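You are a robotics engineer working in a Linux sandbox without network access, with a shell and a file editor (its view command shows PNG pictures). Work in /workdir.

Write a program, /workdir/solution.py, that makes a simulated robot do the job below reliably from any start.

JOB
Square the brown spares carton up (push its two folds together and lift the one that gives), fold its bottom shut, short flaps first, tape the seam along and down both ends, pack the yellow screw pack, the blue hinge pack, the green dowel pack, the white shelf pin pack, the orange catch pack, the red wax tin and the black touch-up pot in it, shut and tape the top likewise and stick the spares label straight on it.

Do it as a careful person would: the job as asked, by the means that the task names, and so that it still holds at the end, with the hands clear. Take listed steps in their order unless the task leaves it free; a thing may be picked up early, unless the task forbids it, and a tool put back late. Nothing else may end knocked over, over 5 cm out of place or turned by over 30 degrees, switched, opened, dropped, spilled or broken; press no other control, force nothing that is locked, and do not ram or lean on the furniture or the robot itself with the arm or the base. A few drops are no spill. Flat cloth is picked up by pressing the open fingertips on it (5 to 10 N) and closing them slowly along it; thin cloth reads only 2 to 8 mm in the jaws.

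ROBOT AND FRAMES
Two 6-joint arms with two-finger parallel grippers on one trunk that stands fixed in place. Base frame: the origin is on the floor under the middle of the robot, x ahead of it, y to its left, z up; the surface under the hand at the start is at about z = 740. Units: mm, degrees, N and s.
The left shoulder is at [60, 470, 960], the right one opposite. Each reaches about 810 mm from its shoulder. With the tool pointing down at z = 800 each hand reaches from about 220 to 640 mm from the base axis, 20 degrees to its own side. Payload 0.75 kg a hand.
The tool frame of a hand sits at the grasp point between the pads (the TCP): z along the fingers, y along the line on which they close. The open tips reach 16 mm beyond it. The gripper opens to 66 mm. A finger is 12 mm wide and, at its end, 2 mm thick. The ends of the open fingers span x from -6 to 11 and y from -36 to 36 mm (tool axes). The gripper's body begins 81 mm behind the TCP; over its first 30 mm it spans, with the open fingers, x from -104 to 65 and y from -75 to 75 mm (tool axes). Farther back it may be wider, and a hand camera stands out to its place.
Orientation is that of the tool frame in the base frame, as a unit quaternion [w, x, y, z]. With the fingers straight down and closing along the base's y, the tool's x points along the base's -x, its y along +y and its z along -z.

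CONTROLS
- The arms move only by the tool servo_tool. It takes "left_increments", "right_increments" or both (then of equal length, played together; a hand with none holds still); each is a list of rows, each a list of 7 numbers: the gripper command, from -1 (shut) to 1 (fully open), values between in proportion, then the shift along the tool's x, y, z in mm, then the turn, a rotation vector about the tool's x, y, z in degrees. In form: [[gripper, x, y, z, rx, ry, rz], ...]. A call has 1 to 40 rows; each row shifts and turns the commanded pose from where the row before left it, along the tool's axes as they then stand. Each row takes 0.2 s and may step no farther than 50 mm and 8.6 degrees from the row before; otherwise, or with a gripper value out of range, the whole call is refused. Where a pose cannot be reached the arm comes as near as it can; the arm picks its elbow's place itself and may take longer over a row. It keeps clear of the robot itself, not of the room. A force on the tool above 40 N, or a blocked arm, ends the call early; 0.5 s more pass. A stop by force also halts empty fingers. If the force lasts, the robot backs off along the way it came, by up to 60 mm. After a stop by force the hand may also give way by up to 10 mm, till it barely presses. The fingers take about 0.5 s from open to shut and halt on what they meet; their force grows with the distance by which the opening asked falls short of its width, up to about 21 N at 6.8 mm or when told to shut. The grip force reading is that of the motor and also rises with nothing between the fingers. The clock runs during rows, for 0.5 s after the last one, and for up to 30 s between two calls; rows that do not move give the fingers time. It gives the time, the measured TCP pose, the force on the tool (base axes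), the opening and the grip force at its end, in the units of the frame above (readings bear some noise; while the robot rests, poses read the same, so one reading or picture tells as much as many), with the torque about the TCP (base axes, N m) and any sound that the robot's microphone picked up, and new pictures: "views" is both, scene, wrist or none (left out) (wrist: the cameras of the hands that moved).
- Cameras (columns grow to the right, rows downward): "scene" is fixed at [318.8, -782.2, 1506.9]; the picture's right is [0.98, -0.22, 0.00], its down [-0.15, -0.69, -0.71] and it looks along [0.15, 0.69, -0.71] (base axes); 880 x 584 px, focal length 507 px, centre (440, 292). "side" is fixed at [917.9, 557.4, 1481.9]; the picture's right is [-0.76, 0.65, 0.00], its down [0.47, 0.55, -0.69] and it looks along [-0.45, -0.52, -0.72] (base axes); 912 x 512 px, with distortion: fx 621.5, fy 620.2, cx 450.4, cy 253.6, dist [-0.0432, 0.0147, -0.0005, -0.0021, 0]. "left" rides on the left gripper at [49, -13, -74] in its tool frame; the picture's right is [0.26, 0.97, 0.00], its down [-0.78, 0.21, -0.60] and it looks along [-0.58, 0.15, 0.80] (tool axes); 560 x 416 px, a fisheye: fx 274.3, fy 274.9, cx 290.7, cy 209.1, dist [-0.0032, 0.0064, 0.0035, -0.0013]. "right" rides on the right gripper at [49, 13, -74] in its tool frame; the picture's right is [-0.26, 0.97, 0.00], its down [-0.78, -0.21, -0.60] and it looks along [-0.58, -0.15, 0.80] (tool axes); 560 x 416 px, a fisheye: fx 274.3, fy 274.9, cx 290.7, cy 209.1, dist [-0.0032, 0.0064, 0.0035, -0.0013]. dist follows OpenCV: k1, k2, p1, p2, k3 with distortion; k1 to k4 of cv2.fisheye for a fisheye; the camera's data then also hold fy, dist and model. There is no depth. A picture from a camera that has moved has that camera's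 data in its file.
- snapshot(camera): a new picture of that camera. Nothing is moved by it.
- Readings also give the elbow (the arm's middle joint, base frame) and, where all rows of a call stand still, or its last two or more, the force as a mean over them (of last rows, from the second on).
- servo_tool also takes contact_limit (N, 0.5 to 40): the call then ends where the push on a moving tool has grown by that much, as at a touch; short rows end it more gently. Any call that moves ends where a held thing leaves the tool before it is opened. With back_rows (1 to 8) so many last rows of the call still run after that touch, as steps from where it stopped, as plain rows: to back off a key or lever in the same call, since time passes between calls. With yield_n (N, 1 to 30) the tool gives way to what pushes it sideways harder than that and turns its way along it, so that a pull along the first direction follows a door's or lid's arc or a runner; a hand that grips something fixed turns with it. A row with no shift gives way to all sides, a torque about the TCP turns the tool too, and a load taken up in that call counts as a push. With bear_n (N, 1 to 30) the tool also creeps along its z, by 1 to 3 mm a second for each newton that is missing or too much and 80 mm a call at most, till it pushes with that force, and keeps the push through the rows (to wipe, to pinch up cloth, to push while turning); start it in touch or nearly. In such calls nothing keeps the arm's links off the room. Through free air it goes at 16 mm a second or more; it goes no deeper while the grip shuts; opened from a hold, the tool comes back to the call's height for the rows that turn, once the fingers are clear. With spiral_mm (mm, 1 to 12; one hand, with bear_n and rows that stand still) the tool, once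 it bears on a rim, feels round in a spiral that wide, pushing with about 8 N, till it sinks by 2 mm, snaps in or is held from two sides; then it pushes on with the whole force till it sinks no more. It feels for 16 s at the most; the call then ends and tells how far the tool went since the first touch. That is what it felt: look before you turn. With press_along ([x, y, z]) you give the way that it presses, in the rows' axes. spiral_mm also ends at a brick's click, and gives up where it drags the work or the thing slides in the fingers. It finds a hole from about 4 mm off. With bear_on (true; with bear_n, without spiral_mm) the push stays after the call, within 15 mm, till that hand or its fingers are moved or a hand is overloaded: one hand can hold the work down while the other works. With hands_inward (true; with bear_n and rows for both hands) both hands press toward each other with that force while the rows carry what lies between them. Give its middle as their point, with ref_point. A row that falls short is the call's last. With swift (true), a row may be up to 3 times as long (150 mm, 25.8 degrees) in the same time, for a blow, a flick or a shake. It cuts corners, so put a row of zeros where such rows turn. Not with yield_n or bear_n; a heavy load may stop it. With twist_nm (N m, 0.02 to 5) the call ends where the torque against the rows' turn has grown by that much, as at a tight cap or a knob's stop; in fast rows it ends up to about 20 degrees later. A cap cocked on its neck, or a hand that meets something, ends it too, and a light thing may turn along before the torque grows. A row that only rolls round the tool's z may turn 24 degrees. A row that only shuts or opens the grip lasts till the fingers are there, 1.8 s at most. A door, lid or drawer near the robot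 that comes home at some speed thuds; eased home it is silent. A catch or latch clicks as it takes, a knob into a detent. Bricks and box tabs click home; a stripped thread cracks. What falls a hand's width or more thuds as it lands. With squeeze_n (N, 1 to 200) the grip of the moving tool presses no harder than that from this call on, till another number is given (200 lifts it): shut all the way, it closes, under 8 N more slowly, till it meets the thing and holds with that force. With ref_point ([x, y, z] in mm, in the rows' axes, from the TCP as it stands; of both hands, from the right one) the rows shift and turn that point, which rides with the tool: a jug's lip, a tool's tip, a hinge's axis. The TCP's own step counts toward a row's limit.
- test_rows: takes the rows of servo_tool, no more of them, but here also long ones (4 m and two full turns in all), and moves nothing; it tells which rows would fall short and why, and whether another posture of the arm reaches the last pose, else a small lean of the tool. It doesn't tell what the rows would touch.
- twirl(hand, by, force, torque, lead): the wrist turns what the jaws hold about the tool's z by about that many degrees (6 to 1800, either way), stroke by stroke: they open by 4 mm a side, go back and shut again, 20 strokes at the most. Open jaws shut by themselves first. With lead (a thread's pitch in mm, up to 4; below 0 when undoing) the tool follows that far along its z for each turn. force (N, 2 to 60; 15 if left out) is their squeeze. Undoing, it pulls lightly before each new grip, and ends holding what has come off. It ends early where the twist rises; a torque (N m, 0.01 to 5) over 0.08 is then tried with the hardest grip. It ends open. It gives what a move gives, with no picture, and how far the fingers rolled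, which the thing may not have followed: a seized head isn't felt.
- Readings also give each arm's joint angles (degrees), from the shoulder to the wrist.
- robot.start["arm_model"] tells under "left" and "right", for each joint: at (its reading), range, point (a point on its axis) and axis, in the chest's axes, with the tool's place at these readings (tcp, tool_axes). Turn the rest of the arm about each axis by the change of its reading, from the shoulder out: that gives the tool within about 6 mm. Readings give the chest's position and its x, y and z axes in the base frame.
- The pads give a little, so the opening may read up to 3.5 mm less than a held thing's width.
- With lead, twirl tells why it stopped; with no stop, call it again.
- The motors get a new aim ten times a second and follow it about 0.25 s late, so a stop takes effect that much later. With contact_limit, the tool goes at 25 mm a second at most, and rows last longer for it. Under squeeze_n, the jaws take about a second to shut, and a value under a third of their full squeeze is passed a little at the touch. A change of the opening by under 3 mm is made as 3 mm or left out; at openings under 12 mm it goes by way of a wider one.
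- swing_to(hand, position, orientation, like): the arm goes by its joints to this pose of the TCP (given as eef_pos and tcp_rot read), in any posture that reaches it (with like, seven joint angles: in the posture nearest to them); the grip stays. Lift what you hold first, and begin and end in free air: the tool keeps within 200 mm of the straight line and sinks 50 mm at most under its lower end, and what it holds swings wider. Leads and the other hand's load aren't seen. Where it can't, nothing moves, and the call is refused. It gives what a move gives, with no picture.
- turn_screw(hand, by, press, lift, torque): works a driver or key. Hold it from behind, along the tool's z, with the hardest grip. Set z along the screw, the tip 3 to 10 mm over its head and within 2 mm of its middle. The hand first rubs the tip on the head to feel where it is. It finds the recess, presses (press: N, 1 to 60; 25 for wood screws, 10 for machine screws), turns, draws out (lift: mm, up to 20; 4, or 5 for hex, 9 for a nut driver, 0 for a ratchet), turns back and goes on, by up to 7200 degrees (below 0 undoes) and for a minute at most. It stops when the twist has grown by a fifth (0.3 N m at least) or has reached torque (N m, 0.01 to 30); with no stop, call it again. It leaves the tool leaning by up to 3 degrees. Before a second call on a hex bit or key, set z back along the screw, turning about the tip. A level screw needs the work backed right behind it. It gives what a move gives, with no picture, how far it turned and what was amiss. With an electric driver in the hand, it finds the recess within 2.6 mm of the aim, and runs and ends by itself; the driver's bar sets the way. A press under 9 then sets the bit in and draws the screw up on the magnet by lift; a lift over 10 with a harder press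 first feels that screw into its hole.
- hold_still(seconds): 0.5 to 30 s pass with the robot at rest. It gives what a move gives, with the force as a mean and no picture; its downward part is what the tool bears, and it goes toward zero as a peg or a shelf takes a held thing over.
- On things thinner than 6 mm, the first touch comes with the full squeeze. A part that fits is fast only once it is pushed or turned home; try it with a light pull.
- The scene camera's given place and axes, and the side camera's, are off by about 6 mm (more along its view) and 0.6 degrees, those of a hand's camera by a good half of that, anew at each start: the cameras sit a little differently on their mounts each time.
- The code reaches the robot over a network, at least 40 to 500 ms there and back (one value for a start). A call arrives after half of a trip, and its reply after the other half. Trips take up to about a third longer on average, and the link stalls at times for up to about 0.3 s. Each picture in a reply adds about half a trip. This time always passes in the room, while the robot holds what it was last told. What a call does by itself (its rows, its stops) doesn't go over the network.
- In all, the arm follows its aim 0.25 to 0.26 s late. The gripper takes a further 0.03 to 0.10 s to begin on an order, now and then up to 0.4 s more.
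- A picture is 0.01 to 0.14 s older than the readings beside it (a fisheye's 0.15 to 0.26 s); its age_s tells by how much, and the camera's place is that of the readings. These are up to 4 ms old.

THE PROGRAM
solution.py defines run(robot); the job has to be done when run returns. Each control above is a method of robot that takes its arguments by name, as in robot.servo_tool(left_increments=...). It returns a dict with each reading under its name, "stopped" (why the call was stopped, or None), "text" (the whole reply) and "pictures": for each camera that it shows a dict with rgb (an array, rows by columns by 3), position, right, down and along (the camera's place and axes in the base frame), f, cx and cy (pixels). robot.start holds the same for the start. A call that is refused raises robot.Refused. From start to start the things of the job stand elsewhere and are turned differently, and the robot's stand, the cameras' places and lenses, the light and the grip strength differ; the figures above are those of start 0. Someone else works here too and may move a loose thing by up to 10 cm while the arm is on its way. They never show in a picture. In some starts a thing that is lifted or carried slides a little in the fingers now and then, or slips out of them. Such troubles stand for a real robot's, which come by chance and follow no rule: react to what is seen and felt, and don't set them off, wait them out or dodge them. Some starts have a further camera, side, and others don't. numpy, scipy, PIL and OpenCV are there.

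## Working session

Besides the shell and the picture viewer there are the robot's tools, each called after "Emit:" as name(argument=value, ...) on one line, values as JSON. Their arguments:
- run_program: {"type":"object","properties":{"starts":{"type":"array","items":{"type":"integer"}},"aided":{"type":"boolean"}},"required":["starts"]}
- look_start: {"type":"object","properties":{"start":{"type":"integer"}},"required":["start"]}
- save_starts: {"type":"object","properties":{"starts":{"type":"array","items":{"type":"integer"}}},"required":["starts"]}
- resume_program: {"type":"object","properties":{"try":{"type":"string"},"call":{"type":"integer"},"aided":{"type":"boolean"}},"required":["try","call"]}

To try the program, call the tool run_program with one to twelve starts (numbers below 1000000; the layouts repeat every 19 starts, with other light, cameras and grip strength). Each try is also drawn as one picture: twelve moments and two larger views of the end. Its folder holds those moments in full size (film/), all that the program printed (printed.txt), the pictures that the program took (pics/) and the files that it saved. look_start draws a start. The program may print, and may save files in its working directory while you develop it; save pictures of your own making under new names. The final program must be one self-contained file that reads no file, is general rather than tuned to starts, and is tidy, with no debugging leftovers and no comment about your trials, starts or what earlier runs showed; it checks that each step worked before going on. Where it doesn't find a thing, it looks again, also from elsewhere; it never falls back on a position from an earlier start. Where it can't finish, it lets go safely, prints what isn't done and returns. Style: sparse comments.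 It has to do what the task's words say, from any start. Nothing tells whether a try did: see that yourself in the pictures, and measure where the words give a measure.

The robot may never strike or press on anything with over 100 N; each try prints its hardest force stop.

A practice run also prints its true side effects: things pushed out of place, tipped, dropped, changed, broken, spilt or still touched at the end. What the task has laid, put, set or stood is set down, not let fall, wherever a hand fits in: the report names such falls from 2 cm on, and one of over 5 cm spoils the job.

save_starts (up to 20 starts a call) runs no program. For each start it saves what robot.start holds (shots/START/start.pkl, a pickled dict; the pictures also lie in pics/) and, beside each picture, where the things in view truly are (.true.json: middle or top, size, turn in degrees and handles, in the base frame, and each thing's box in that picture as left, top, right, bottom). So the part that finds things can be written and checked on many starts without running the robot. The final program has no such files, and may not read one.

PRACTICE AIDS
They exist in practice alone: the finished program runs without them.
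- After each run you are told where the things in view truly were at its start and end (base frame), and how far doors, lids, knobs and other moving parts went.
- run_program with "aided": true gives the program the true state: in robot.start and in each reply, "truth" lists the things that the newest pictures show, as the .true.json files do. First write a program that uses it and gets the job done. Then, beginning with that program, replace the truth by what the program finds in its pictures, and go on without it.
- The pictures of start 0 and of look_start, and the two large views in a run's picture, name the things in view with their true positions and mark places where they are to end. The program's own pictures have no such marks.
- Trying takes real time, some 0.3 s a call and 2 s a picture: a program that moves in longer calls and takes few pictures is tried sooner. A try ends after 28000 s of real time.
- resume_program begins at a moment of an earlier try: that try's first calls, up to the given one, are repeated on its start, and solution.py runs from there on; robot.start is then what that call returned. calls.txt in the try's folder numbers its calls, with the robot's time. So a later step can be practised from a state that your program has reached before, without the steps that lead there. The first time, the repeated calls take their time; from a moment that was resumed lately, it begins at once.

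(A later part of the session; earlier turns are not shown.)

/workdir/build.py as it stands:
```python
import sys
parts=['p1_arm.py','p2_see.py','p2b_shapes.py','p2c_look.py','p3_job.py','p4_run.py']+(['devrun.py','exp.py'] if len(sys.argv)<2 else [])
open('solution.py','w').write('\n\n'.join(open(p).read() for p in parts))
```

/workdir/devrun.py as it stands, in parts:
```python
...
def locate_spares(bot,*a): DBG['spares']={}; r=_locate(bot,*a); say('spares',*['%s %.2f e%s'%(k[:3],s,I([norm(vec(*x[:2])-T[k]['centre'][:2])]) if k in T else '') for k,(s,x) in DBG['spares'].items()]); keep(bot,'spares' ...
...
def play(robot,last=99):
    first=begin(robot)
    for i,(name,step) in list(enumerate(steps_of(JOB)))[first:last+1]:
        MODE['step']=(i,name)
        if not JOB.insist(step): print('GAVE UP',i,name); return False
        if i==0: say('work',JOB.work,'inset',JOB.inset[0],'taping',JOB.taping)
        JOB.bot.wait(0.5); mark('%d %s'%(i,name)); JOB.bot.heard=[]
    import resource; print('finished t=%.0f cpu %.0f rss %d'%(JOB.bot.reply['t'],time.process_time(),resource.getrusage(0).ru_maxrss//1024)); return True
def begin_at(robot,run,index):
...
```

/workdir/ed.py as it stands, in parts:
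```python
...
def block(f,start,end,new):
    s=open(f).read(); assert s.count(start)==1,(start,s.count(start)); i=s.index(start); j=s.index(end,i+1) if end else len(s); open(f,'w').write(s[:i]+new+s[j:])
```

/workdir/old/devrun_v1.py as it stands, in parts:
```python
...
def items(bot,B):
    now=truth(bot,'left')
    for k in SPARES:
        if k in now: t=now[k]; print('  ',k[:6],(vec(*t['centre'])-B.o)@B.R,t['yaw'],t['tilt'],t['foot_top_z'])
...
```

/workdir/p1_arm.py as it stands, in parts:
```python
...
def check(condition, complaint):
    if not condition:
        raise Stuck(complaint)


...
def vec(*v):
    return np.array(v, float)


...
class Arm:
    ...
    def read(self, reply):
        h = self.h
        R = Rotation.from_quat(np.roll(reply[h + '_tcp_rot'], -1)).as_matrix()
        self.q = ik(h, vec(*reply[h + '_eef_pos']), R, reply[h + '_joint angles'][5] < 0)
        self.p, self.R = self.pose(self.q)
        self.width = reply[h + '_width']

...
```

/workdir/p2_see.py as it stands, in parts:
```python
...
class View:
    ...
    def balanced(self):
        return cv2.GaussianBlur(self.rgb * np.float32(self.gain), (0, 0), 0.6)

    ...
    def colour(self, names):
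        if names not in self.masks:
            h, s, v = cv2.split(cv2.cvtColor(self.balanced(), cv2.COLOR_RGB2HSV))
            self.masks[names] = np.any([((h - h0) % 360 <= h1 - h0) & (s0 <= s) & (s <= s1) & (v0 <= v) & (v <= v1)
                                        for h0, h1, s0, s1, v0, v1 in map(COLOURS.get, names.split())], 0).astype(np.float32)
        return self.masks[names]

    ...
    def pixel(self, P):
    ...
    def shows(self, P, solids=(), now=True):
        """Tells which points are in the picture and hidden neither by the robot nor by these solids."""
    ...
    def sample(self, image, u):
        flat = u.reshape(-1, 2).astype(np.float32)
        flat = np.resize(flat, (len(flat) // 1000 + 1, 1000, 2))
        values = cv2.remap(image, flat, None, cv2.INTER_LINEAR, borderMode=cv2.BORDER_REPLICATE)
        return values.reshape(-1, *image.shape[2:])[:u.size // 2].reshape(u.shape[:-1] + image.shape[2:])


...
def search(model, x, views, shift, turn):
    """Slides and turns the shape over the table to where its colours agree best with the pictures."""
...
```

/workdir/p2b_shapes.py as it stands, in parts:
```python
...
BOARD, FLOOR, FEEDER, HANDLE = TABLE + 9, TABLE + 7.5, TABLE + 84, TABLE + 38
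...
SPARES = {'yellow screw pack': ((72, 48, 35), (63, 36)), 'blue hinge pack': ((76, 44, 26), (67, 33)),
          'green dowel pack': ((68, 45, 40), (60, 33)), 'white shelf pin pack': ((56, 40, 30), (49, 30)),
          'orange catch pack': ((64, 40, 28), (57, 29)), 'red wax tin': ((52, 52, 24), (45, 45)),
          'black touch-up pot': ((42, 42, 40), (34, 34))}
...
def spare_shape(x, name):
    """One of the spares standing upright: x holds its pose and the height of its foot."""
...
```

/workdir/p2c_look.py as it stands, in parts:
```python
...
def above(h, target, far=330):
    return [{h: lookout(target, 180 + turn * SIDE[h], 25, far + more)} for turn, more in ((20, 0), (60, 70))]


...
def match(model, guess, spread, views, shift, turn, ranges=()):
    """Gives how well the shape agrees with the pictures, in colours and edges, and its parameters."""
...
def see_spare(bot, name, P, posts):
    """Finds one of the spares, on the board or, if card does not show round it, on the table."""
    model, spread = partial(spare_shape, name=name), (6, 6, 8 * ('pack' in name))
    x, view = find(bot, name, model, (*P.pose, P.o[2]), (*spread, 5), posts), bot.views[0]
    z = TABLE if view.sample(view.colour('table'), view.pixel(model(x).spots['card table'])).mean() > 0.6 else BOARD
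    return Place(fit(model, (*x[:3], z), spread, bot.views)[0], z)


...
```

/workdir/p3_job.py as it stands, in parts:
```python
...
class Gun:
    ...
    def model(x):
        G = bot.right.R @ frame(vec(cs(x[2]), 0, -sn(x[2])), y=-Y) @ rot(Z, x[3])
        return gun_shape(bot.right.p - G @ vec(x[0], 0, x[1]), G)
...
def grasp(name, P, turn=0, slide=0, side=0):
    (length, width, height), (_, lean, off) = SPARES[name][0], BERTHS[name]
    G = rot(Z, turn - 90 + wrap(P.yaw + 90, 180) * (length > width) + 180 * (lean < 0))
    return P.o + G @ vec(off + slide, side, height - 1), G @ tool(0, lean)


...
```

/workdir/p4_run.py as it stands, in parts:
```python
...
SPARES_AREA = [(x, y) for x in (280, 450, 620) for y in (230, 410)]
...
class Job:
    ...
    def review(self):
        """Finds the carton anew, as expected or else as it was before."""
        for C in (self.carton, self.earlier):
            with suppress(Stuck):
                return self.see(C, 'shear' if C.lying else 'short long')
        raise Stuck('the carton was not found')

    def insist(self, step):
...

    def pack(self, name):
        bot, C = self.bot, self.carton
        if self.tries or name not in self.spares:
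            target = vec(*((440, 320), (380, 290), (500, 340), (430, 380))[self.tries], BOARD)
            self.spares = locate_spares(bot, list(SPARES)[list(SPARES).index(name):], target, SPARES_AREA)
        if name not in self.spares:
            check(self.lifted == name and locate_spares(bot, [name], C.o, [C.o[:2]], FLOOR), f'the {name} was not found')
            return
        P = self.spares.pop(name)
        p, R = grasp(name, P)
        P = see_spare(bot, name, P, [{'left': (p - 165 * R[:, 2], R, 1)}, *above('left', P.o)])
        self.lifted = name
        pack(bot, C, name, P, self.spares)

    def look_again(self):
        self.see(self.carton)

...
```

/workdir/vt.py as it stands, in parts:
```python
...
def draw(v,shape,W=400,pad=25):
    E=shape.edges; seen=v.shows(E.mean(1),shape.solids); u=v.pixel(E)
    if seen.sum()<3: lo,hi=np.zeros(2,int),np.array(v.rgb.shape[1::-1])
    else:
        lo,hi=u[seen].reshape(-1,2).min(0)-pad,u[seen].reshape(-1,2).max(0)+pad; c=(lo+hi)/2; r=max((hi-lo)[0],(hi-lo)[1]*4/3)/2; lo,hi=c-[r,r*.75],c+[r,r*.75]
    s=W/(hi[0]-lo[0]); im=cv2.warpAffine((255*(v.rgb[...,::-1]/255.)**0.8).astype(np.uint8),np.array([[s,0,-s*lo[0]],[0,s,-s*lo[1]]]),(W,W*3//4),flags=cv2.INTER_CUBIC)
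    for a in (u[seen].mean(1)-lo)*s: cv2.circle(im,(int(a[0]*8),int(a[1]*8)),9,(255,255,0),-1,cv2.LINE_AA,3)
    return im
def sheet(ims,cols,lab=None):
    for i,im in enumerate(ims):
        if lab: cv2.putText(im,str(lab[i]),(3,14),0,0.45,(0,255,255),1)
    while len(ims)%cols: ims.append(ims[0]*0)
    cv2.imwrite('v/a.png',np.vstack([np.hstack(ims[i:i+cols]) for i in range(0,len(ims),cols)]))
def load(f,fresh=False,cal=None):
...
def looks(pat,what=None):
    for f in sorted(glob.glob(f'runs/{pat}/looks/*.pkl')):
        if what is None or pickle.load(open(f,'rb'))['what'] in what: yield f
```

```bash
cd /workdir && export OMP_NUM_THREADS=1 && cat > t52.py <<'E'
exec(open('vt.py').read())
ims=[]
name='blue hinge pack'
for k in ('005','009','013'):
    bot,views,d=load(f'runs/074_start136/looks/{k}.pkl'); tr=d['truth'][name]
    x=(*tr['centre'][:2],tr['yaw'],BOARD); model=partial(spare_shape,name=name)
    print(k,x,match(model,x,(6,6,8),views,24,6))
    for p in [(x, y) for x in (280, 450, 620) for y in (230, 410)]:
        g=(*p,-90,BOARD); y,s=search(model,g,views,100,90); print('  ',p,y,round(s,2),np.round(np.hstack(match(model,g,(6,6,8),views,100,90)),2))
    for v in views: ims.append(draw(v,model(x),400,70))
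sheet(ims,2)
E
python t52.py
```

```text
005 (581.0, 289.0, 83.0, 749.0) (np.float64(0.1848022158411713), (np.float64(581.1268241798731), np.float64(288.94560810972774), np.float64(83.1976778814145), np.float64(749.0)))
   (280, 230) [ 380.4  148.  -171.   749. ] 0.5 [   0.   364.6  145.5 -171.   749. ]
   (280, 410) [226.2 317.2 -90.  749. ] 0.45 [  0.  210.2 317.2 -90.  749. ]
   (450, 230) [ 389.6  145.  -180.   749. ] 0.5 [  0.  439.9 222.6 -88.2 749. ]
   (450, 410) [388.4 325.  -45.  749. ] 0.39 [  0.  389.5 322.1 -47.  749. ]
   (620, 230) [ 533.2  235.6 -103.5  749. ] 0.49 [  0.1 530.9 246.9 -90.2 749. ]
   (620, 410) [547.6 328.  -94.5 749. ] 0.36 [  0.1 548.6 331.8 -99.7 749. ]
009 (581.0, 289.0, 83.0, 749.0) (np.float64(0.420650014272557), (np.float64(582.0368117113783), np.float64(288.17845695649646), np.float64(82.60779007945278), np.float64(749.0)))
   (280, 230) [ 366.6  146.8 -180.   749. ] 0.49 [   0.   366.6  146.8 -180.   749. ]
   (280, 410) [241.8 340.6 -90.  749. ] 0.49 [  0.  225.8 340.6 -90.  749. ]
   (450, 230) [ 528.8  235.6 -112.5  749. ] 0.49 [  0.1 531.  242.4 -97.6 749. ]
   (450, 410) [375.8 317.2 -90.  749. ] 0.4 [  0.  369.8 311.6 -87.8 749. ]
   (620, 230) [ 530.2  235.6 -112.5  749. ] 0.49 [  0.1 531.2 242.  -97.2 749. ]
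   (620, 410) [547.6 325.  -94.5 749. ] 0.39 [  0.1 547.1 324.6 -95.4 749. ]
013 (581.0, 289.0, 83.0, 749.0) (np.float64(0.2940872332461758), (np.float64(581.235549614713), np.float64(287.4816958999725), np.float64(82.70087661040603), np.float64(749.0)))
   (280, 230) [389.4 149.8   0.  749. ] 0.49 [  0.  389.4 133.8   0.  749. ]
   (280, 410) [237. 439. -90. 749.] 0.51 [  0. 221. 439. -90. 749.]
   (450, 230) [ 528.8  233.8 -112.5  749. ] 0.51 [   0.1  534.3  257.9 -106.8  749. ]
   (450, 410) [383.6 317.2 -67.5 749. ] 0.42 [  0.  378.1 309.9 -76.6 749. ]
   (620, 230) [ 530.2  235.6 -103.5  749. ] 0.51 [   0.1  534.2  258.2 -106.7  749. ]
   (620, 410) [ 583.6  294.4 -103.5  749. ] 0.42 [  0.3 581.3 287.8 -97.7 749. ]
```

View /workdir/v/a.png

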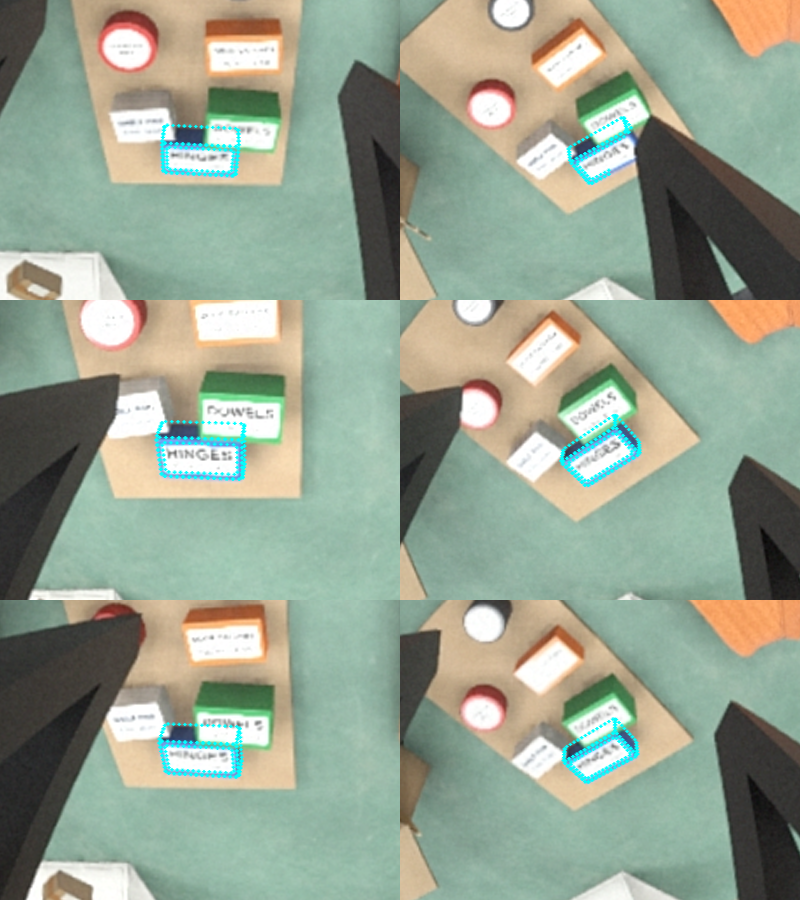

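```bash
cd /workdir && export OMP_NUM_THREADS=1 && cat > t53.py <<'E'
exec(open('vt.py').read())
name='blue hinge pack'
for f in list(looks('07[024]_*',['blue hinge pack']))[:30]:
    bot,views,d=load(f); v=views[0]
    if 'x' not in d: continue
    sh=spare_shape(d['x'],name); P=sh.spots['blue']; P=P[v.shows(P,sh.solids)]
    hsv=v.sample(cv2.cvtColor(v.balanced(),cv2.COLOR_RGB2HSV),v.pixel(P)); side=P[:,2]<d['x'][3]+24
    print(f[5:17],side.sum(),np.percentile(hsv[side],[20,50,80],axis=0).T.round(2).tolist() if side.sum() else '', v.sample(v.colour('blue'),v.pixel(P)).mean().round(2))
E
python t53.py | cut -c1-260 | sed 's/\(\.[0-9][0-9]\)[0-9]*/\1/g'
```

```text
070_start114 5 [[225.58, 226.07, 228.43], [0.34, 0.36, 0.36], [150.59, 152.82, 153.37]] 0.89
070_start116 0  0.99
070_start117 0  1.0
070_start119 0  1.0
070_start120 5 [[231.08, 232.27, 233.81], [0.3, 0.31, 0.32], [157.31, 173.22, 177.88]] 0.92
070_start121 0  1.0
070_start123 5 [[228.06, 228.6, 229.16], [0.36, 0.38, 0.41], [150.11, 150.91, 152.04]] 0.95
070_start125 5 [[224.36, 224.86, 226.42], [0.37, 0.42, 0.43], [145.25, 157.57, 163.05]] 0.95
070_start127 5 [[228.31, 233.05, 234.08], [0.31, 0.32, 0.4], [140.54, 150.29, 157.1]] 0.94
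070_start128 0  1.0
070_start130 5 [[228.27, 229.25, 229.34], [0.38, 0.38, 0.38], [152.43, 158.22, 163.23]] 0.94
070_start131 0  1.0
072_start134 0  1.0
072_start136 5 [[223.91, 226.24, 226.73], [0.28, 0.3, 0.35], [130.46, 132.04, 141.37]] 0.93
072_start136 5 [[221.15, 225.09, 226.8], [0.27, 0.33, 0.35], [127.78, 134.11, 136.13]] 0.92
072_start137 5 [[226.38, 226.72, 227.49], [0.34, 0.37, 0.39], [146.75, 150.75, 152.18]] 0.94
072_start141 0  1.0
072_start142 0  1.0
072_start143 0  1.0
072_start144 5 [[224.59, 224.67, 225.08], [0.34, 0.36, 0.38], [124.84, 131.11, 139.68]] 0.94
072_start145 5 [[226.6, 229.1, 229.64], [0.39, 0.41, 0.41], [147.92, 150.43, 157.29]] 0.96
072_start148 0  1.0
072_start149 0  1.0
072_start150 5 [[227.62, 228.23, 231.11], [0.29, 0.3, 0.31], [157.85, 163.25, 164.88]] 0.93
074_start136 5 [[225.41, 230.94, 235.85], [0.25, 0.3, 0.33], [136.76, 137.73, 141.39]] 0.91
074_start136 5 [[223.4, 224.41, 225.49], [0.33, 0.35, 0.38], [129.06, 136.77, 140.83]] 0.94
```

```bash
cd /workdir && export OMP_NUM_THREADS=1 && cat > t53.py <<'E'
exec(open('vt.py').read())
for name in ('blue hinge pack','green dowel pack','white shelf pin pack','black touch-up pot'):
  print(name)
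  for f in list(looks('07[24]_*',['spares']))[:40:3]:
    bot,views,d=load(f); tr=d['truth'].get(name)
    if not tr or tr['centre'][1]<130: continue
    x=(*tr['centre'][:2],tr['yaw'],BOARD); col=name.split()[0]; H=[];M=[]
    for v in views:
        sh=spare_shape(x,name); P=sh.spots[col]; P=P[v.shows(P,sh.solids)]; P=P[P[:,2]<BOARD+SPARES[name][0][2]-3]
        if len(P): H.append(v.sample(cv2.cvtColor(v.balanced(),cv2.COLOR_RGB2HSV),v.pixel(P))); M.append(v.sample(v.colour(col),v.pixel(P)))
    if H: H=np.vstack(H); print('  ',f[5:17],len(H),*['%d/%.2f/%d'%tuple(r) for r in np.percentile(H,[20,50,80],axis=0)],'%.2f'%np.hstack(M).mean())
E
python t53.py
```

```text
blue hinge pack
   072_start134 20 222/0.15/87 225/0.25/99 255/0.53/115 0.45
   072_start136 18 101/0.07/113 137/0.16/149 219/0.30/199 0.07
   072_start137 15 220/0.40/89 222/0.64/102 228/0.65/135 0.87
   072_start142 30 31/0.17/73 142/0.23/78 230/0.31/115 0.12
   072_start149 15 221/0.23/91 224/0.56/97 243/0.66/121 0.69
   074_start136 16 116/0.08/129 133/0.20/166 220/0.21/194 0.12
   074_start136 16 212/0.18/107 219/0.42/113 223/0.51/134 0.56
green dowel pack
   072_start134 41 82/0.29/63 115/0.36/69 128/0.42/80 0.25
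   072_start136 22 71/0.32/98 96/0.38/103 120/0.46/110 0.37
   072_start136 20 86/0.38/90 102/0.42/101 122/0.50/116 0.39
   072_start137 40 121/0.35/59 129/0.41/71 133/0.47/113 0.46
   072_start142 20 49/0.33/94 80/0.33/100 115/0.43/130 0.29
   072_start149 40 98/0.34/72 127/0.44/81 132/0.48/98 0.53
   074_start136 21 70/0.32/89 92/0.37/97 115/0.43/102 0.30
   074_start136 37 107/0.39/71 126/0.46/82 128/0.49/96 0.68
white shelf pin pack
   072_start134 16 35/0.07/129 39/0.11/134 41/0.19/142 0.36
   072_start136 33 39/0.09/90 48/0.12/99 58/0.20/109 0.03
   072_start136 32 38/0.11/110 43/0.15/126 48/0.22/149 0.30
   072_start137 16 32/0.03/139 37/0.09/146 38/0.14/197 0.81
   072_start142 33 30/0.13/109 31/0.20/122 34/0.30/131 0.06
   072_start149 16 31/0.08/147 33/0.10/154 36/0.15/190 0.89
   074_start136 33 38/0.08/89 43/0.15/92 57/0.22/104 0.03
   074_start136 22 35/0.08/161 37/0.14/176 42/0.29/190 0.59
black touch-up pot
   072_start134 40 25/0.29/26 28/0.34/39 31/0.38/87 0.68
   072_start136 44 33/0.18/39 35/0.30/68 38/0.32/106 0.48
   072_start136 44 33/0.19/45 34/0.30/73 36/0.32/113 0.46
   072_start137 42 23/0.23/33 29/0.30/45 32/0.34/105 0.59
   072_start141 44 28/0.23/34 32/0.31/48 33/0.34/123 0.65
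   072_start142 33 25/0.19/58 29/0.33/88 34/0.35/134 0.38
   072_start143 42 27/0.10/35 34/0.19/44 38/0.29/99 0.60
   072_start144 42 27/0.25/31 32/0.31/39 35/0.36/93 0.61
   072_start149 42 17/0.14/32 29/0.24/45 33/0.32/101 0.59
   074_start136 44 33/0.19/39 35/0.29/68 36/0.32/109 0.47
   074_start136 20 31/0.16/33 34/0.30/43 36/0.32/92 0.67
```

```bash
cd /workdir && cp p4_run.py old/p4_run_074.py && python - <<'E'
from ed import *
block('p4_run.py',"    def pack(self, name):","    def look_again(self):",'''    def pack(self, name):
        bot, C, rest = self.bot, self.carton, list(SPARES)[list(SPARES).index(name) + 1:]
        if self.tries or name not in self.spares:
            target = vec(*((440, 320), (380, 290), (500, 340), (430, 380))[self.tries], BOARD)
            seen = locate_spares(bot, [name, *rest], target, SPARES_AREA)
            if name not in seen and self.lifted == name and locate_spares(bot, [name], C.o, [C.o[:2]], FLOOR):
                return
            self.spares.update(seen)
        check(name in self.spares, f'the {name} was not found')
        P = self.spares[name]
        p, R = grasp(name, P)
        P = self.spares[name] = see_spare(bot, name, P, [{'left': (p - 165 * R[:, 2], R, 1)}, *above('left', P.o)])
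        self.lifted = name
        pack(bot, C, name, P, {n: Q for n, Q in self.spares.items() if n in rest})

''')
E
sed -i 's/bot, C, rest = self.bot/bot, C, later = self.bot/; s/\[name, \*rest\]/[name, *later]/; s/if n in rest})/if n in later})/' p4_run.py
cat ed.py; sed -n '/def pack(self/,/def label_place/p' p4_run.py; python build.py
```

```text
def sub(f,*pairs):
    s=open(f).read()
    for a,b in zip(pairs[::2],pairs[1::2]):
        assert s.count(a)==1,(f,a,s.count(a)); s=s.replace(a,b)
    open(f,'w').write(s)
def block(f,start,end,new):
    s=open(f).read(); assert s.count(start)==1,(start,s.count(start)); i=s.index(start); j=s.index(end,i+1) if end else len(s); open(f,'w').write(s[:i]+new+s[j:])
    def pack(self, name):
        bot, C, later = self.bot, self.carton, list(SPARES)[list(SPARES).index(name) + 1:]
        if self.tries or name not in self.spares:
            target = vec(*((440, 320), (380, 290), (500, 340), (430, 380))[self.tries], BOARD)
            seen = locate_spares(bot, [name, *later], target, SPARES_AREA)
            if name not in seen and self.lifted == name and locate_spares(bot, [name], C.o, [C.o[:2]], FLOOR):
                return
            self.spares.update(seen)
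        check(name in self.spares, f'the {name} was not found')
        P = self.spares[name]
        p, R = grasp(name, P)
        P = self.spares[name] = see_spare(bot, name, P, [{'left': (p - 165 * R[:, 2], R, 1)}, *above('left', P.o)])
        self.lifted = name
        pack(bot, C, name, P, {n: Q for n, Q in self.spares.items() if n in later})

    def look_again(self):
        self.see(self.carton)

    def label_place(self):
```

```bash
cd /workdir && sed -n '/MARK 4/,$p' runs/072_start151/notes.txt | cut -c1-260 | head -14; grep -n -E "^ *(1[6-9][0-9]|20[0-9]) " runs/072_start151/calls.txt | cut -c1-110 | head -50
```

```text
 397 MARK 4 to_taping
 400 confirm carton 142 142 1
 453 carton 431 -64 -32 91 90 90 29 -15 | e 3 -2 -1 2 -42 5 28 -61 | 0.49
 453 TROUBLE (5, 'seal') Stuck('a long flap stands open') [('seal', "check(min(C.long) > 70, 'a long flap stands open')")] miss [ -4.3  12.  -44.4] [-1.6 -1.  -1.1]
 482 carton 429 -64 -31 90 85 87 2 42 | e 2 -2 -1 1 -1 0 2 0 | 0.61
 493 confirm carton 169 169 0
 546 carton 473 4 -33 90 90 90 69 58 | e 2 -3 -1 1 -46 2 68 12 | 0.61
 546 TROUBLE (5, 'seal') Stuck('a long flap stands open') [('seal', "check(min(C.long) > 70, 'a long flap stands open')")] miss [ -6.7  14.6 -43.2] [-0.9 -1.9  0.8]
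 574 carton 470 3 -30 90 88 88 3 44 | e 1 -2 0 2 2 0 2 -2 | 0.67
 585 confirm carton 161 161 0
 636 carton 505 61 -35 91 90 90 2 61 | e 2 -2 -1 2 -30 2 2 0 | 0.60
 636 TROUBLE (5, 'seal') Stuck('a long flap stands open') [('seal', "check(min(C.long) > 70, 'a long flap stands open')")] miss [-14.4   3.  -27.3] [-1.6 -1.4  3.5]
 665 carton 505 59 -34 92 89 88 0 47 | e 2 -2 -1 2 1 0 1 -2 | 0.65
 675 confirm carton 154 153 0
160:160 449.2 s servo_tool
161:161 452.7 s servo_tool
162:162 453.2 s snapshot
163:163 453.8 s snapshot
164:164 454.5 s snapshot
165:165 458.7 s snapshot
166:166 459.4 s snapshot
167:167 460.1 s snapshot
168:168 463.4 s servo_tool
169:169 465.3 s servo_tool
170:170 467.1 s servo_tool
171:171 469.2 s servo_tool
172:172 471.4 s servo_tool
173:173 473.6 s swing_to
174:174 476.2 s swing_to
175:175 482.1 s servo_tool
176:176 482.6 s snapshot
177:177 483.2 s snapshot
178:178 483.9 s snapshot
179:179 493.4 s servo_tool
180:180 493.8 s snapshot
181:181 494.5 s snapshot
182:182 495.1 s snapshot
183:183 498.2 s servo_tool
184:184 499.5 s servo_tool
185:185 502.7 s servo_tool
186:186 504.0 s servo_tool
187:187 505.3 s servo_tool
188:188 507.5 s servo_tool
189:189 508.8 s servo_tool
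190:190 510.1 s servo_tool
191:191 512.1 s servo_tool
192:192 513.4 s servo_tool
193:193 514.7 s servo_tool
194:194 516.7 s servo_tool
195:195 529.6 s hold_still
196:196 533.4 s servo_tool
197:197 534.7 s servo_tool
198:198 536.0 s servo_tool
199:199 539.6 s servo_tool
200:200 542.5 s servo_tool
201:201 545.9 s servo_tool
202:202 546.3 s snapshot
203:203 547.0 s snapshot
204:204 547.6 s snapshot
205:205 551.6 s snapshot
206:206 552.3 s snapshot
207:207 553.0 s snapshot
208:208 556.4 s servo_tool
209:209 558.1 s servo_tool
```

```bash
cd /workdir && cat > exp.py <<'E'
def run(robot):
    if int(os.getcwd().split('start')[-1])==136: return play(robot,11)
    begin_at(robot,'072_start151',4); MODE['step']=(5,'seal'); JOB.earlier=JOB.carton; JOB.review(); print(JOB.insist(JOB.seal))
E
python build.py
```

```text
(no output)
```

Emit:
resume_program(try="072_start151", call=174, aided=true)

```text
start 151: the program ran to its end; ended at 1035 s after 234 calls; force stops 0; side effects: none; picture: runs/075_start151/film.png
truly, at the start (base frame, mm): brown spares carton middle [451.0, 16.0, 742.0], turned -85.0 degrees; yellow screw pack middle [390.0, 250.0, 766.0], turned -86.0 degrees; brown spares carton inside top [406.0, 12.0, 828.0], turned -85.0 degrees; blue hinge pack middle [390.0, 350.0, 762.0], turned -93.0 degrees; green dowel pack middle [470.0, 250.0, 769.0], turned -95.0 degrees; white shelf pin pack middle [470.0, 350.0, 764.0], turned -84.0 degrees; orange catch pack middle [550.0, 250.0, 763.0], turned -88.0 degrees; red wax tin middle [555.0, 350.0, 761.0], turned -90.0 degrees; black touch-up pot middle [630.0, 255.0, 769.0], turned -90.0 degrees; spares label middle [496.0, -496.0, 824.0], turned -86.0 degrees; brown spares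 carton back bottom flap middle [371.0, -161.0, 752.0], turned to 0.0 degrees (shut 90.0, open 0.0); brown spares carton front bottom flap middle [357.0, 8.0, 742.0], turned to 0.0 degrees (shut 90.0, open 0.0); brown spares carton right bottom flap middle [377.0, -196.0, 745.0], turned to -0.0 degrees (shut 90.0, open 0.0); brown spares carton back wall middle [464.0, -154.0, 752.0], turned to 178.0 degrees (shut 90.0, open 0.0); brown spares carton left bottom flap middle [358.0, 43.0, 749.0], turned to 0.0 degrees (shut 90.0, open 0.0); brown spares carton right wall middle [467.0, -189.0, 745.0], turned to 2.0 degrees (shut 90.0, open 0.0)
truly, at the end (base frame, mm): brown spares carton middle [340.0, -210.0, 876.0], turned -26.0 degrees; yellow screw pack middle [390.0, 250.0, 766.0], turned -86.0 degrees; brown spares carton inside top [377.0, -132.0, 921.0], turned -26.0 degrees; blue hinge pack middle [390.0, 350.0, 762.0], turned -93.0 degrees; green dowel pack middle [469.0, 256.0, 769.0], turned -92.0 degrees; white shelf pin pack middle [470.0, 350.0, 764.0], turned -84.0 degrees; orange catch pack middle [550.0, 250.0, 763.0], turned -88.0 degrees; red wax tin middle [555.0, 350.0, 761.0], turned -90.0 degrees; black touch-up pot middle [630.0, 255.0, 769.0], turned -90.0 degrees; spares label middle [496.0, -496.0, 824.0], turned -86.0 degrees; brown spares carton left bottom flap middle [304.0, -95.0, 923.0], turned to 90.0 degrees (shut 90.0, open 0.0); brown spares carton front bottom flap middle [358.0, -171.0, 927.0], turned to 90.2 degrees (shut 90.0, open 0.0); brown spares carton back bottom flap middle [390.0, -90.0, 927.0], turned to 90.3 degrees (shut 90.0, open 0.0); brown spares carton right bottom flap middle [445.0, -166.0, 923.0], turned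 to 90.0 degrees (shut 90.0, open 0.0); brown spares carton left wall middle [264.0, -78.0, 876.0], turned to 92.1 degrees (shut 90.0, open 0.0); brown spares carton back wall middle [409.0, -51.0, 876.0], turned to 87.9 degrees (shut 90.0, open 0.0)
truly, parts that move: brown spares carton back bottom flap turns from 90 (shut) to 0 (open) degrees: 0 at the start, -0.3 to 90.3 on the way, 90.3 at the end; brown spares carton front bottom flap turns from 90 (shut) to 0 (open) degrees: 0 at the start, -0.4 to 90.3 on the way, 90.2 at the end; brown spares carton right bottom flap turns from 90 (shut) to 0 (open) degrees: -0 at the start, -0 to 90.3 on the way, 90 at the end; brown spares carton back wall turns from 90 (shut) to 0 (open) degrees: 178 at the start, 87.9 to 178 on the way, 87.9 at the end; brown spares carton left bottom flap turns from 90 (shut) to 0 (open) degrees: 0 at the start, 0 to 132.5 on the way, 90 at the end; brown spares carton right wall turns from 90 (shut) to 0 (open) degrees: 2 at the start, 2 to 92.1 on the way, 92.1 at the end; brown spares carton left wall turns from 90 (shut) to 0 (open) degrees: 89.2 at the start, 87.7 to 92.1 on the way, 92.1 at the end; brown spares carton back top flap turns from 90 (shut) to 0 (open) degrees: 0.6 at the start, -1.2 to 1.1 on the way, 1.1 at the end
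Trouble: the carton seems to have moved.
  at (5, 'seal') t=516
Trouble: the carton seems to have moved.
  at (5, 'seal') t=572
Trouble: the carton seems to have moved.
  at (5, 'seal') t=630
True
```

Emit:
resume_program(try="072_start136", call=350, aided=true)

```text
start 136: the program ran to its end; ended at 1050 s after 133 calls; force stops 0; side effects: none; picture: runs/076_start136/film.png
truly, at the start (base frame, mm): brown spares carton middle [455.0, 18.0, 742.0], turned -92.0 degrees; yellow screw pack middle [612.0, 329.0, 766.0], turned 90.0 degrees; brown spares carton inside top [411.0, 19.0, 828.0], turned -92.0 degrees; blue hinge pack middle [606.0, 229.0, 762.0], turned 83.0 degrees; green dowel pack middle [532.0, 334.0, 769.0], turned 81.0 degrees; white shelf pin pack middle [526.0, 234.0, 764.0], turned 92.0 degrees; orange catch pack middle [452.0, 339.0, 763.0], turned 88.0 degrees; red wax tin middle [441.0, 240.0, 761.0], turned 86.0 degrees; black touch-up pot middle [372.0, 339.0, 769.0], turned 86.0 degrees; spares label middle [447.0, -498.0, 824.0], turned -85.0 degrees; brown spares carton front bottom flap middle [361.0, 21.0, 742.0], turned to 0.0 degrees (shut 90.0, open 0.0); brown spares carton left bottom flap middle [367.0, 56.0, 749.0], turned to 0.0 degrees (shut 90.0, open 0.0); brown spares carton back bottom flap middle [355.0, -149.0, 752.0], turned to 0.0 degrees (shut 90.0, open 0.0); brown spares carton right bottom flap middle [358.0, -184.0, 745.0], turned to -0.0 degrees (shut 90.0, open 0.0); brown spares carton left wall middle [456.0, 53.0, 749.0], turned to 2.0 degrees (shut 90.0, open 0.0); brown spares carton back wall middle [449.0, -152.0, 752.0], turned to 178.0 degrees (shut 90.0, open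 0.0)
truly, at the end (base frame, mm): brown spares carton middle [444.0, -28.0, 792.0], turned -93.0 degrees; yellow screw pack middle [320.0, -18.0, 763.0], turned 89.0 degrees; blue hinge pack middle [394.0, 47.0, 760.0], turned -92.0 degrees; green dowel pack middle [388.0, -33.0, 766.0], turned 89.0 degrees; white shelf pin pack middle [526.0, 240.0, 764.0], turned 92.0 degrees; orange catch pack middle [452.0, 339.0, 763.0], turned 89.0 degrees; red wax tin middle [441.0, 240.0, 761.0], turned 87.0 degrees; black touch-up pot middle [372.0, 339.0, 769.0], turned 87.0 degrees; spares label middle [447.0, -498.0, 824.0], turned -85.0 degrees; brown spares carton front top flap middle [475.0, -29.0, 872.0], turned to -47.0 degrees (shut 90.0, open 0.0); brown spares carton back top flap middle [237.0, -17.0, 870.0], turned to -51.7 degrees (shut 90.0, open 0.0); brown spares carton left top flap middle [365.0, 130.0, 869.0], turned to -46.9 degrees (shut 90.0, open 0.0); brown spares carton right top flap middle [349.0, -177.0, 868.0], turned to -48.0 degrees (shut 90.0, open 0.0); brown spares carton back wall middle [270.0, -19.0, 792.0], turned to 90.4 degrees (shut 90.0, open 0.0); brown spares carton right wall middle [350.0, -145.0, 792.0], turned to 89.6 degrees (shut 90.0, open 0.0); brown spares carton left wall middle [364.0, 98.0, 792.0], turned to 89.6 degrees (shut 90.0, open 0.0)
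truly, parts that move: brown spares carton front bottom flap turns from 90 (shut) to 0 (open) degrees: 0 at the start, 0 to 90.1 on the way, 90.1 at the end; brown spares carton left bottom flap turns from 90 (shut) to 0 (open) degrees: 0 at the start, 0 to 89.9 on the way, 89.8 at the end; brown spares carton back bottom flap turns from 90 (shut) to 0 (open) degrees: 0 at the start, 0 to 90.1 on the way, 90.1 at the end; brown spares carton right bottom flap turns from 90 (shut) to 0 (open) degrees: -0 at the start, -0 to 89.9 on the way, 89.8 at the end; brown spares carton left wall turns from 90 (shut) to 0 (open) degrees: 2 at the start, 2 to 89.6 on the way, 89.6 at the end; brown spares carton back wall turns from 90 (shut) to 0 (open) degrees: 178 at the start, 90.4 to 178 on the way, 90.4 at the end; brown spares carton back top flap turns from 90 (shut) to 0 (open) degrees: -51.7 at the start, -51.7 to -51.7 on the way, -51.7 at the end; brown spares carton front top flap turns from 90 (shut) to 0 (open) degrees: -47 at the start, -47 to -47 on the way, -47 at the end
resumed 9 yellow /workdir/runs/074_start136/log.pkl 0.4685557720283482
Trouble: the blue hinge pack seems to have moved.
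  at (10, 'blue h') t=799
Trouble: stopped in row 7 (left hand): the held thing left the tool; the commanded pose is now the measured one.
  at (10, 'blue h') t=870
Trouble: stopped in row 7 (left hand): the held thing left the tool; the commanded pose is now the measured one.
  at (10, 'blue h') t=932
finished t=1050 cpu 56 rss 190
```

```bash
cd /workdir && cut -c1-330 runs/075_start151/notes.txt; echo; cut -c1-330 runs/076_start136/notes.txt; grep -n -E " pack " runs/076_start136/trace.txt | cut -c1-220
```

```text
 482 carton 429 -64 -31 90 85 88 2 42 | e 3 -2 -1 0 -1 0 2 0 | 0.62
 494 confirm carton 257 259 0
 516 confirm carton -44 -5 42
 516 TROUBLE (5, 'seal') Stuck('the carton seems to have moved') [('approach', "confirm(bot, 'carton', C.shape, C.x, (*HANDS, *bot.fixed))"), ('confirm', 'try: _confirm(bot,what,model,x,*a)'), ('confirm', "raise Stuck(f'the {what} seems to have moved')")] miss [3.9 1.9 1.4] [0.6 3.2 5.6]
 540 carton 400 -108 -28 91 88 86 2 46 | e 2 -1 -1 2 2 -2 2 0 | 0.54
 550 confirm carton 205 207 0
 572 confirm carton -34 -12 31
 572 TROUBLE (5, 'seal') Stuck('the carton seems to have moved') [('approach', "confirm(bot, 'carton', C.shape, C.x, (*HANDS, *bot.fixed))"), ('confirm', 'try: _confirm(bot,what,model,x,*a)'), ('confirm', "raise Stuck(f'the {what} seems to have moved')")] miss [  1.8   8.3 -17.6] [ 1.3 -0.4 -1.5]
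 597 carton 371 -157 -24 90 85 86 2 46 | e 3 -1 -1 1 -1 -2 2 0 | 0.48
 608 confirm carton 211 212 0
 630 confirm carton -50 13 79
 630 TROUBLE (5, 'seal') Stuck('the carton seems to have moved') [('approach', "confirm(bot, 'carton', C.shape, C.x, (*HANDS, *bot.fixed))"), ('confirm', 'try: _confirm(bot,what,model,x,*a)'), ('confirm', "raise Stuck(f'the {what} seems to have moved')")] miss [ 0.3 -1.5  7.5] [ 1.9 -1.9 -0.2]
 654 carton 336 -196 -8 88 90 89 3 46 | e 2 -2 0 1 2 0 3 0 | 0.45
 665 confirm carton 241 243 0
 688 confirm carton 76 79 12
 760 carton 325 -196 -15 97 84 85 66 47 | e 10 -5 -4 8 -4 -4 12 -6 | 0.25
 770 confirm carton 97 103 1
 793 carton 373 -131 -27 91 88 87 47 54 | e 1 -1 -1 1 1 0 -6 0 | 0.49
 800 confirm carton 139 138 1
 847 carton 377 -132 -26 92 90 90 90 90 | e -1 0 0 3 0 0 0 0 | 0.60
 858 tape gun 400 -386 5 | e None | 0.70
 866 confirm tape gun 30 29 2
 895 grip [-8.5 -6.6] 38.7 [-9.8 -8.7 37.6 -1.1] 21.8
 911 grip [ -8.7 -10. ] 34.6 [-11.6  -9.1  34.    0.3] 21.8 rr
 944 grip [-10.4  -7. ] 36.1 [-13.   -9.9  34.9  -1.3] 21.8 rrrrrrrrr
1026 carton 376 -132 -26 93 90 90 90 87 | e 1 -2 0 1 0 0 0 -4 | 0.49 rs
1033 taped True n6:61 61 n4:61 61 n6:35 36 n4:34 34 n24:51 67

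 795 blue hinge 609 233 -98 749 | e 2 -1 0 0 | 0.79
 799 confirm blue hinge -26 50 62
 799 TROUBLE (10, 'blue h') Stuck('the blue hinge pack seems to have moved') [('pack', 'confirm(bot, name, partial(spare_shape, name=name), (*P.pose'), ('confirm', 'try: _confirm(bot,what,model,x,*a)'), ('confirm', "raise Stuck(f'the {what} seems to have moved')")] miss [ 0.9 -1.4 -0.7] [3.5 3.3 1.7]
 821 carton 359 -25 -93 90 -47 -47 -50 -46 | e 1 -2 0 1 0 1 -51 1 | 0.61
 831 spares blu 0.16 e65 gre 0.50 e2 whi 0.36 e2 ora 0.42 e2 red 0.67 e3 bla 0.55 e3
 850 spares blu 0.10 e401
 858 blue hinge 583 288 -97 750 | e 2 -1 0 1 | 0.71
 862 confirm blue hinge 70 70 0
 870 TROUBLE (10, 'blue h') Stuck('stopped in row 7 (left hand): the held thing left the tool; the commanded pose is now the measured one') [('pack', 'pack(bot, C, name, P, {n: Q for n, Q in self.spares.items() '), ('pack', "bot.convey(*({'left': w} for w in (*lift, over)), step=20)"), ('convey', 'self.go(*ways, **options)')] mi
 889 carton 359 -25 -93 90 -47 -47 -50 -46 | e 2 -2 0 1 0 1 2 1 | 0.61
 900 spares blu 0.55 e1 gre 0.42 e2 whi 0.40 e2 ora 0.36 e3 red 0.60 e3 bla 0.51 e3
 918 blue hinge 592 299 -95 749 | e 2 -1 0 0 | 0.75
 923 confirm blue hinge 70 70 1
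 932 TROUBLE (10, 'blue h') Stuck('stopped in row 7 (left hand): the held thing left the tool; the commanded pose is now the measured one') [('pack', 'pack(bot, C, name, P, {n: Q for n, Q in self.spares.items() '), ('pack', "bot.convey(*({'left': w} for w in (*lift, over)), step=20)"), ('convey', 'self.go(*ways, **options)')] mi
 952 carton 358 -25 -93 90 -47 -47 -50 -46 | e 1 -2 0 1 0 1 2 1 | 0.61
 962 spares blu 0.42 e2 gre 0.49 e2 whi 0.39 e2 ora 0.43 e2 red 0.48 e2 bla 0.60 e3
 982 blue hinge 589 302 -97 749 | e 2 -1 0 0 | 0.77
 986 confirm blue hinge 65 65 0
1016 MARK 10 blue h
1020 green dowe 516 335 -100 747 | e 2 -3 0 -2 | 0.45
1024 confirm green dowe 48 48 1
1050 MARK 11 green 
2:797.2 pack bot.move('left', (p + 45 * Z, R, opening / 33 - 1), settle=2 | l [614.1 250.1 825.6] miss [ 2.2 -1.   6.6] F [-19, 7, 1] w 66.1  
3:798.2 pack bot.move('left', (p + 45 * Z, R, opening / 33 - 1), settle=2 | l [613.8 249.4 821.6] miss [ 1.9 -1.7  2.6] F [-7, 3, 2] w 66.1  
4:799.2 pack bot.move('left', (p + 45 * Z, R, opening / 33 - 1), settle=2 | l [612.8 249.7 818.3] miss [ 0.9 -1.4 -0.7] F [1, -1, 1] w 66.1  
18:860.0 pack bot.move('left', (p + 45 * Z, R, opening / 33 - 1), settle=2 | l [593.4 304.6 825.9] miss [ 3.  -0.5  6.9] F [2, 0, 4] w 61.9  
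19:861.0 pack bot.move('left', (p + 45 * Z, R, opening / 33 - 1), settle=2 | l [589.2 304.8 816.5] miss [-1.1 -0.4 -2.5] F [3, -1, 2] w 61.9  
20:862.0 pack bot.move('left', (p + 45 * Z, R, opening / 33 - 1), settle=2 | l [588.6 304.9 816.3] miss [-1.7 -0.2 -2.7] F [-1, -1, 2] w 61.9  
21:864.0 pack bot.move('left', (p, R), step=12, settle=1, tol=2) | l [590.8 305.9 775.5] miss [0.4 0.8 1.5] F [2, -1, 4] w 61.9  
22:866.6 pack bot.jaws(['left'], -1, squeeze_n=12) | l [588.1 306.4 771.7] miss [-2.3  1.3 -2.3] F [0, 0, 4] w 43.7  
23:870.0 pack bot.convey(*({'left': w} for w in (*lift, over)), step=20) | l [587.6 307.2 870.9] miss [-2.2  0.5 -7.3] F [-5, 2, 0] w 14.3  
34:920.7 pack bot.move('left', (p + 45 * Z, R, opening / 33 - 1), settle=2 | l [598.4 317.9 820. ] miss [4.7 1.  1. ] F [-2, 1, 3] w 66.1  
35:921.7 pack bot.move('left', (p + 45 * Z, R, opening / 33 - 1), settle=2 | l [591.1 318.3 810.1] miss [-2.5  1.4 -8.9] F [10, -3, -1] w 66.1  
36:922.7 pack bot.move('left', (p + 45 * Z, R, opening / 33 - 1), settle=2 | l [591.1 317.9 812.1] miss [-2.5  1.  -6.9] F [15, -2, -4] w 66.1  
37:924.7 pack bot.move('left', (p, R), step=12, settle=1, tol=2) | l [595.3 317.4 783.3] miss [1.7 0.5 9.3] F [1, 0, 4] w 66.1  
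38:925.7 pack bot.move('left', (p, R), step=12, settle=1, tol=2) | l [591.8 315.6 773.5] miss [-1.8 -1.3 -0.5] F [-4, 0, 4] w 66.1  
39:928.7 pack bot.jaws(['left'], -1, squeeze_n=12) | l [590.6 315.5 770.6] miss [-3.  -1.5 -3.4] F [-10, 2, 2] w 43.4  
40:932.3 pack bot.convey(*({'left': w} for w in (*lift, over)), step=20) | l [590.6 315.8 854.4] miss [-1.9  0.6 -5.8] F [0, 0, 3] w 7.3  
51:984.5 pack bot.move('left', (p + 45 * Z, R, opening / 33 - 1), settle=2 | l [592.1 320.4 822.4] miss [0.7 0.2 3.4] F [2, 0, 3] w 65.8  
52:985.5 pack bot.move('left', (p + 45 * Z, R, opening / 33 - 1), settle=2 | l [588.5 319.7 814.5] miss [-2.9 -0.4 -4.5] F [-15, 2, 1] w 65.8  
53:986.5 pack bot.move('left', (p + 45 * Z, R, opening / 33 - 1), settle=2 | l [589.8 319.4 816.2] miss [-1.6 -0.7 -2.8] F [-11, 3, 0] w 65.8  
54:988.6 pack bot.move('left', (p, R), step=12, settle=1, tol=2) | l [594.6 318.8 776.2] miss [ 3.2 -1.3  2.2] F [1, 0, 4] w 65.8  
55:989.5 pack bot.move('left', (p, R), step=12, settle=1, tol=2) | l [589.1 320.3 767.8] miss [-2.3  0.2 -6.2] F [7, -2, 0] w 65.8  
56:992.5 pack bot.jaws(['left'], -1, squeeze_n=12) | l [588.2 320.3 766.1] miss [-3.2  0.2 -7.9] F [4, -1, 0] w 43.4  
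57:1002.5 pack bot.convey(*({'left': w} for w in (*lift, over)), step=20) | l [374.7   7.8 945.3] miss [-1.  -1.8  1.3] F [-9, 18, -5] w 43.4  
58:1005.1 pack bot.move('left', (q + 45 * Z, R), step=15, settle=2) | l [384.9  23.8 826.1] miss [-2.8 -2.9  1.5] F [1, -2, 2] w 43.4  
59:1006.0 pack bot.move('left', (q + 45 * Z, R), step=15, settle=2) | l [388.9  26.7 823.1] miss [ 1.3  0.  -1.5] F [2, -2, 2] w 43.4  
60:1007.0 pack bot.move('left', (q + 45 * Z, R), step=15, settle=2) | l [389.1  28.5 822.9] miss [ 1.5  1.8 -1.7] F [-1, 1, 0] w 43.4  
61:1009.0 pack bot.move('left', (q, R), step=8, settle=1) | l [389.7  27.7 779.7] miss [2.  1.  0.1] F [0, 2, 2] w 43.4  
62:1010.0 pack bot.move('left', (q, R), step=8, settle=1) | l [389.6  27.8 779.4] miss [ 1.9  1.1 -0.2] F [0, 2, 2] w 43.4  
63:1011.6 pack bot.jaws(['left'], min(1, (width + 12) / 33 - 1)) | l [390.   27.8 779.3] miss [ 2.3  1.1 -0.3] F [3, -5, 2] w 55.4  
64:1014.4 pack bot.move('left', (q - R[:, 2] * 25,), over, step=20) | l [377.7   8.9 943.3] miss [ 2.1 -0.7 -0.7] F [-6, 10, -4] w 55.4  
66:1022.3 pack bot.move('left', (p + 45 * Z, R, opening / 33 - 1), settle=2 | l [520.6 346.7 833.9] miss [1.5 2.3 0.9] F [1, 1, 4] w 66.1  
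67:1023.3 pack bot.move('left', (p + 45 * Z, R, opening / 33 - 1), settle=2 | l [517.7 343.7 831.4] miss [-1.4 -0.6 -1.6] F [-3, 2, 3] w 66.1  
68:1024.3 pack bot.move('left', (p + 45 * Z, R, opening / 33 - 1), settle=2 | l [516.  343.4 831.4] miss [-3.1 -0.9 -1.6] F [-10, 2, 1] w 66.1  
69:1026.3 pack bot.move('left', (p, R), step=12, settle=1, tol=2) | l [519.5 343.4 790.8] miss [ 0.3 -1.   2.8] F [2, 0, 4] w 66.1  
70:1027.3 pack bot.move('left', (p, R), step=12, settle=1, tol=2) | l [520.  343.5 786.8] miss [ 0.8 -0.8 -1.2] F [0, 0, 3] w 66.1  
71:1030.3 pack bot.jaws(['left'], -1, squeeze_n=12) | l [518.5 342.7 785.2] miss [-0.7 -1.6 -2.8] F [0, 1, 4] w 44.0  
72:1037.3 pack bot.convey(*({'left': w} for w in (*lift, over)), step=20) | l [370.9 -27.5 959.3] miss [ 1.3 -1.2  1.3] F [-7, 11, -2] w 44.0  
73:1039.9 pack bot.move('left', (q + 45 * Z, R), step=15, settle=2) | l [380.9 -32.3 839. ] miss [ 0.5 -2.3  0.8] F [0, -1, 3] w 44.0  
74:1040.9 pack bot.move('left', (q + 45 * Z, R), step=15, settle=2) | l [379.4 -29.7 834.4] miss [-1.1  0.3 -3.8] F [2, -4, 2] w 44.0  
75:1041.9 pack bot.move('left', (q + 45 * Z, R), step=15, settle=2) | l [378.5 -27.3 833.1] miss [-2.   2.7 -5.1] F [-1, 1, -1] w 44.0  
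76:1043.9 pack bot.move('left', (q, R), step=8, settle=1) | l [380.6 -30.2 796.4] miss [ 0.2 -0.2  3.2] F [-2, 0, 3] w 44.0  
77:1044.9 pack bot.move('left', (q, R), step=8, settle=1) | l [381.  -30.2 793.9] miss [ 0.6 -0.2  0.7] F [-1, -2, 3] w 44.0  
78:1046.5 pack bot.jaws(['left'], min(1, (width + 12) / 33 - 1)) | l [381.8 -29.9 794.3] miss [1.4 0.1 1.1] F [1, -1, 4] w 56.8  
79:1049.3 pack bot.move('left', (q - R[:, 2] * 25,), over, step=20) | l [373.4 -25.1 954.5] miss [ 3.8  1.3 -3.5] F [2, 0, -5] w 56.8  
```

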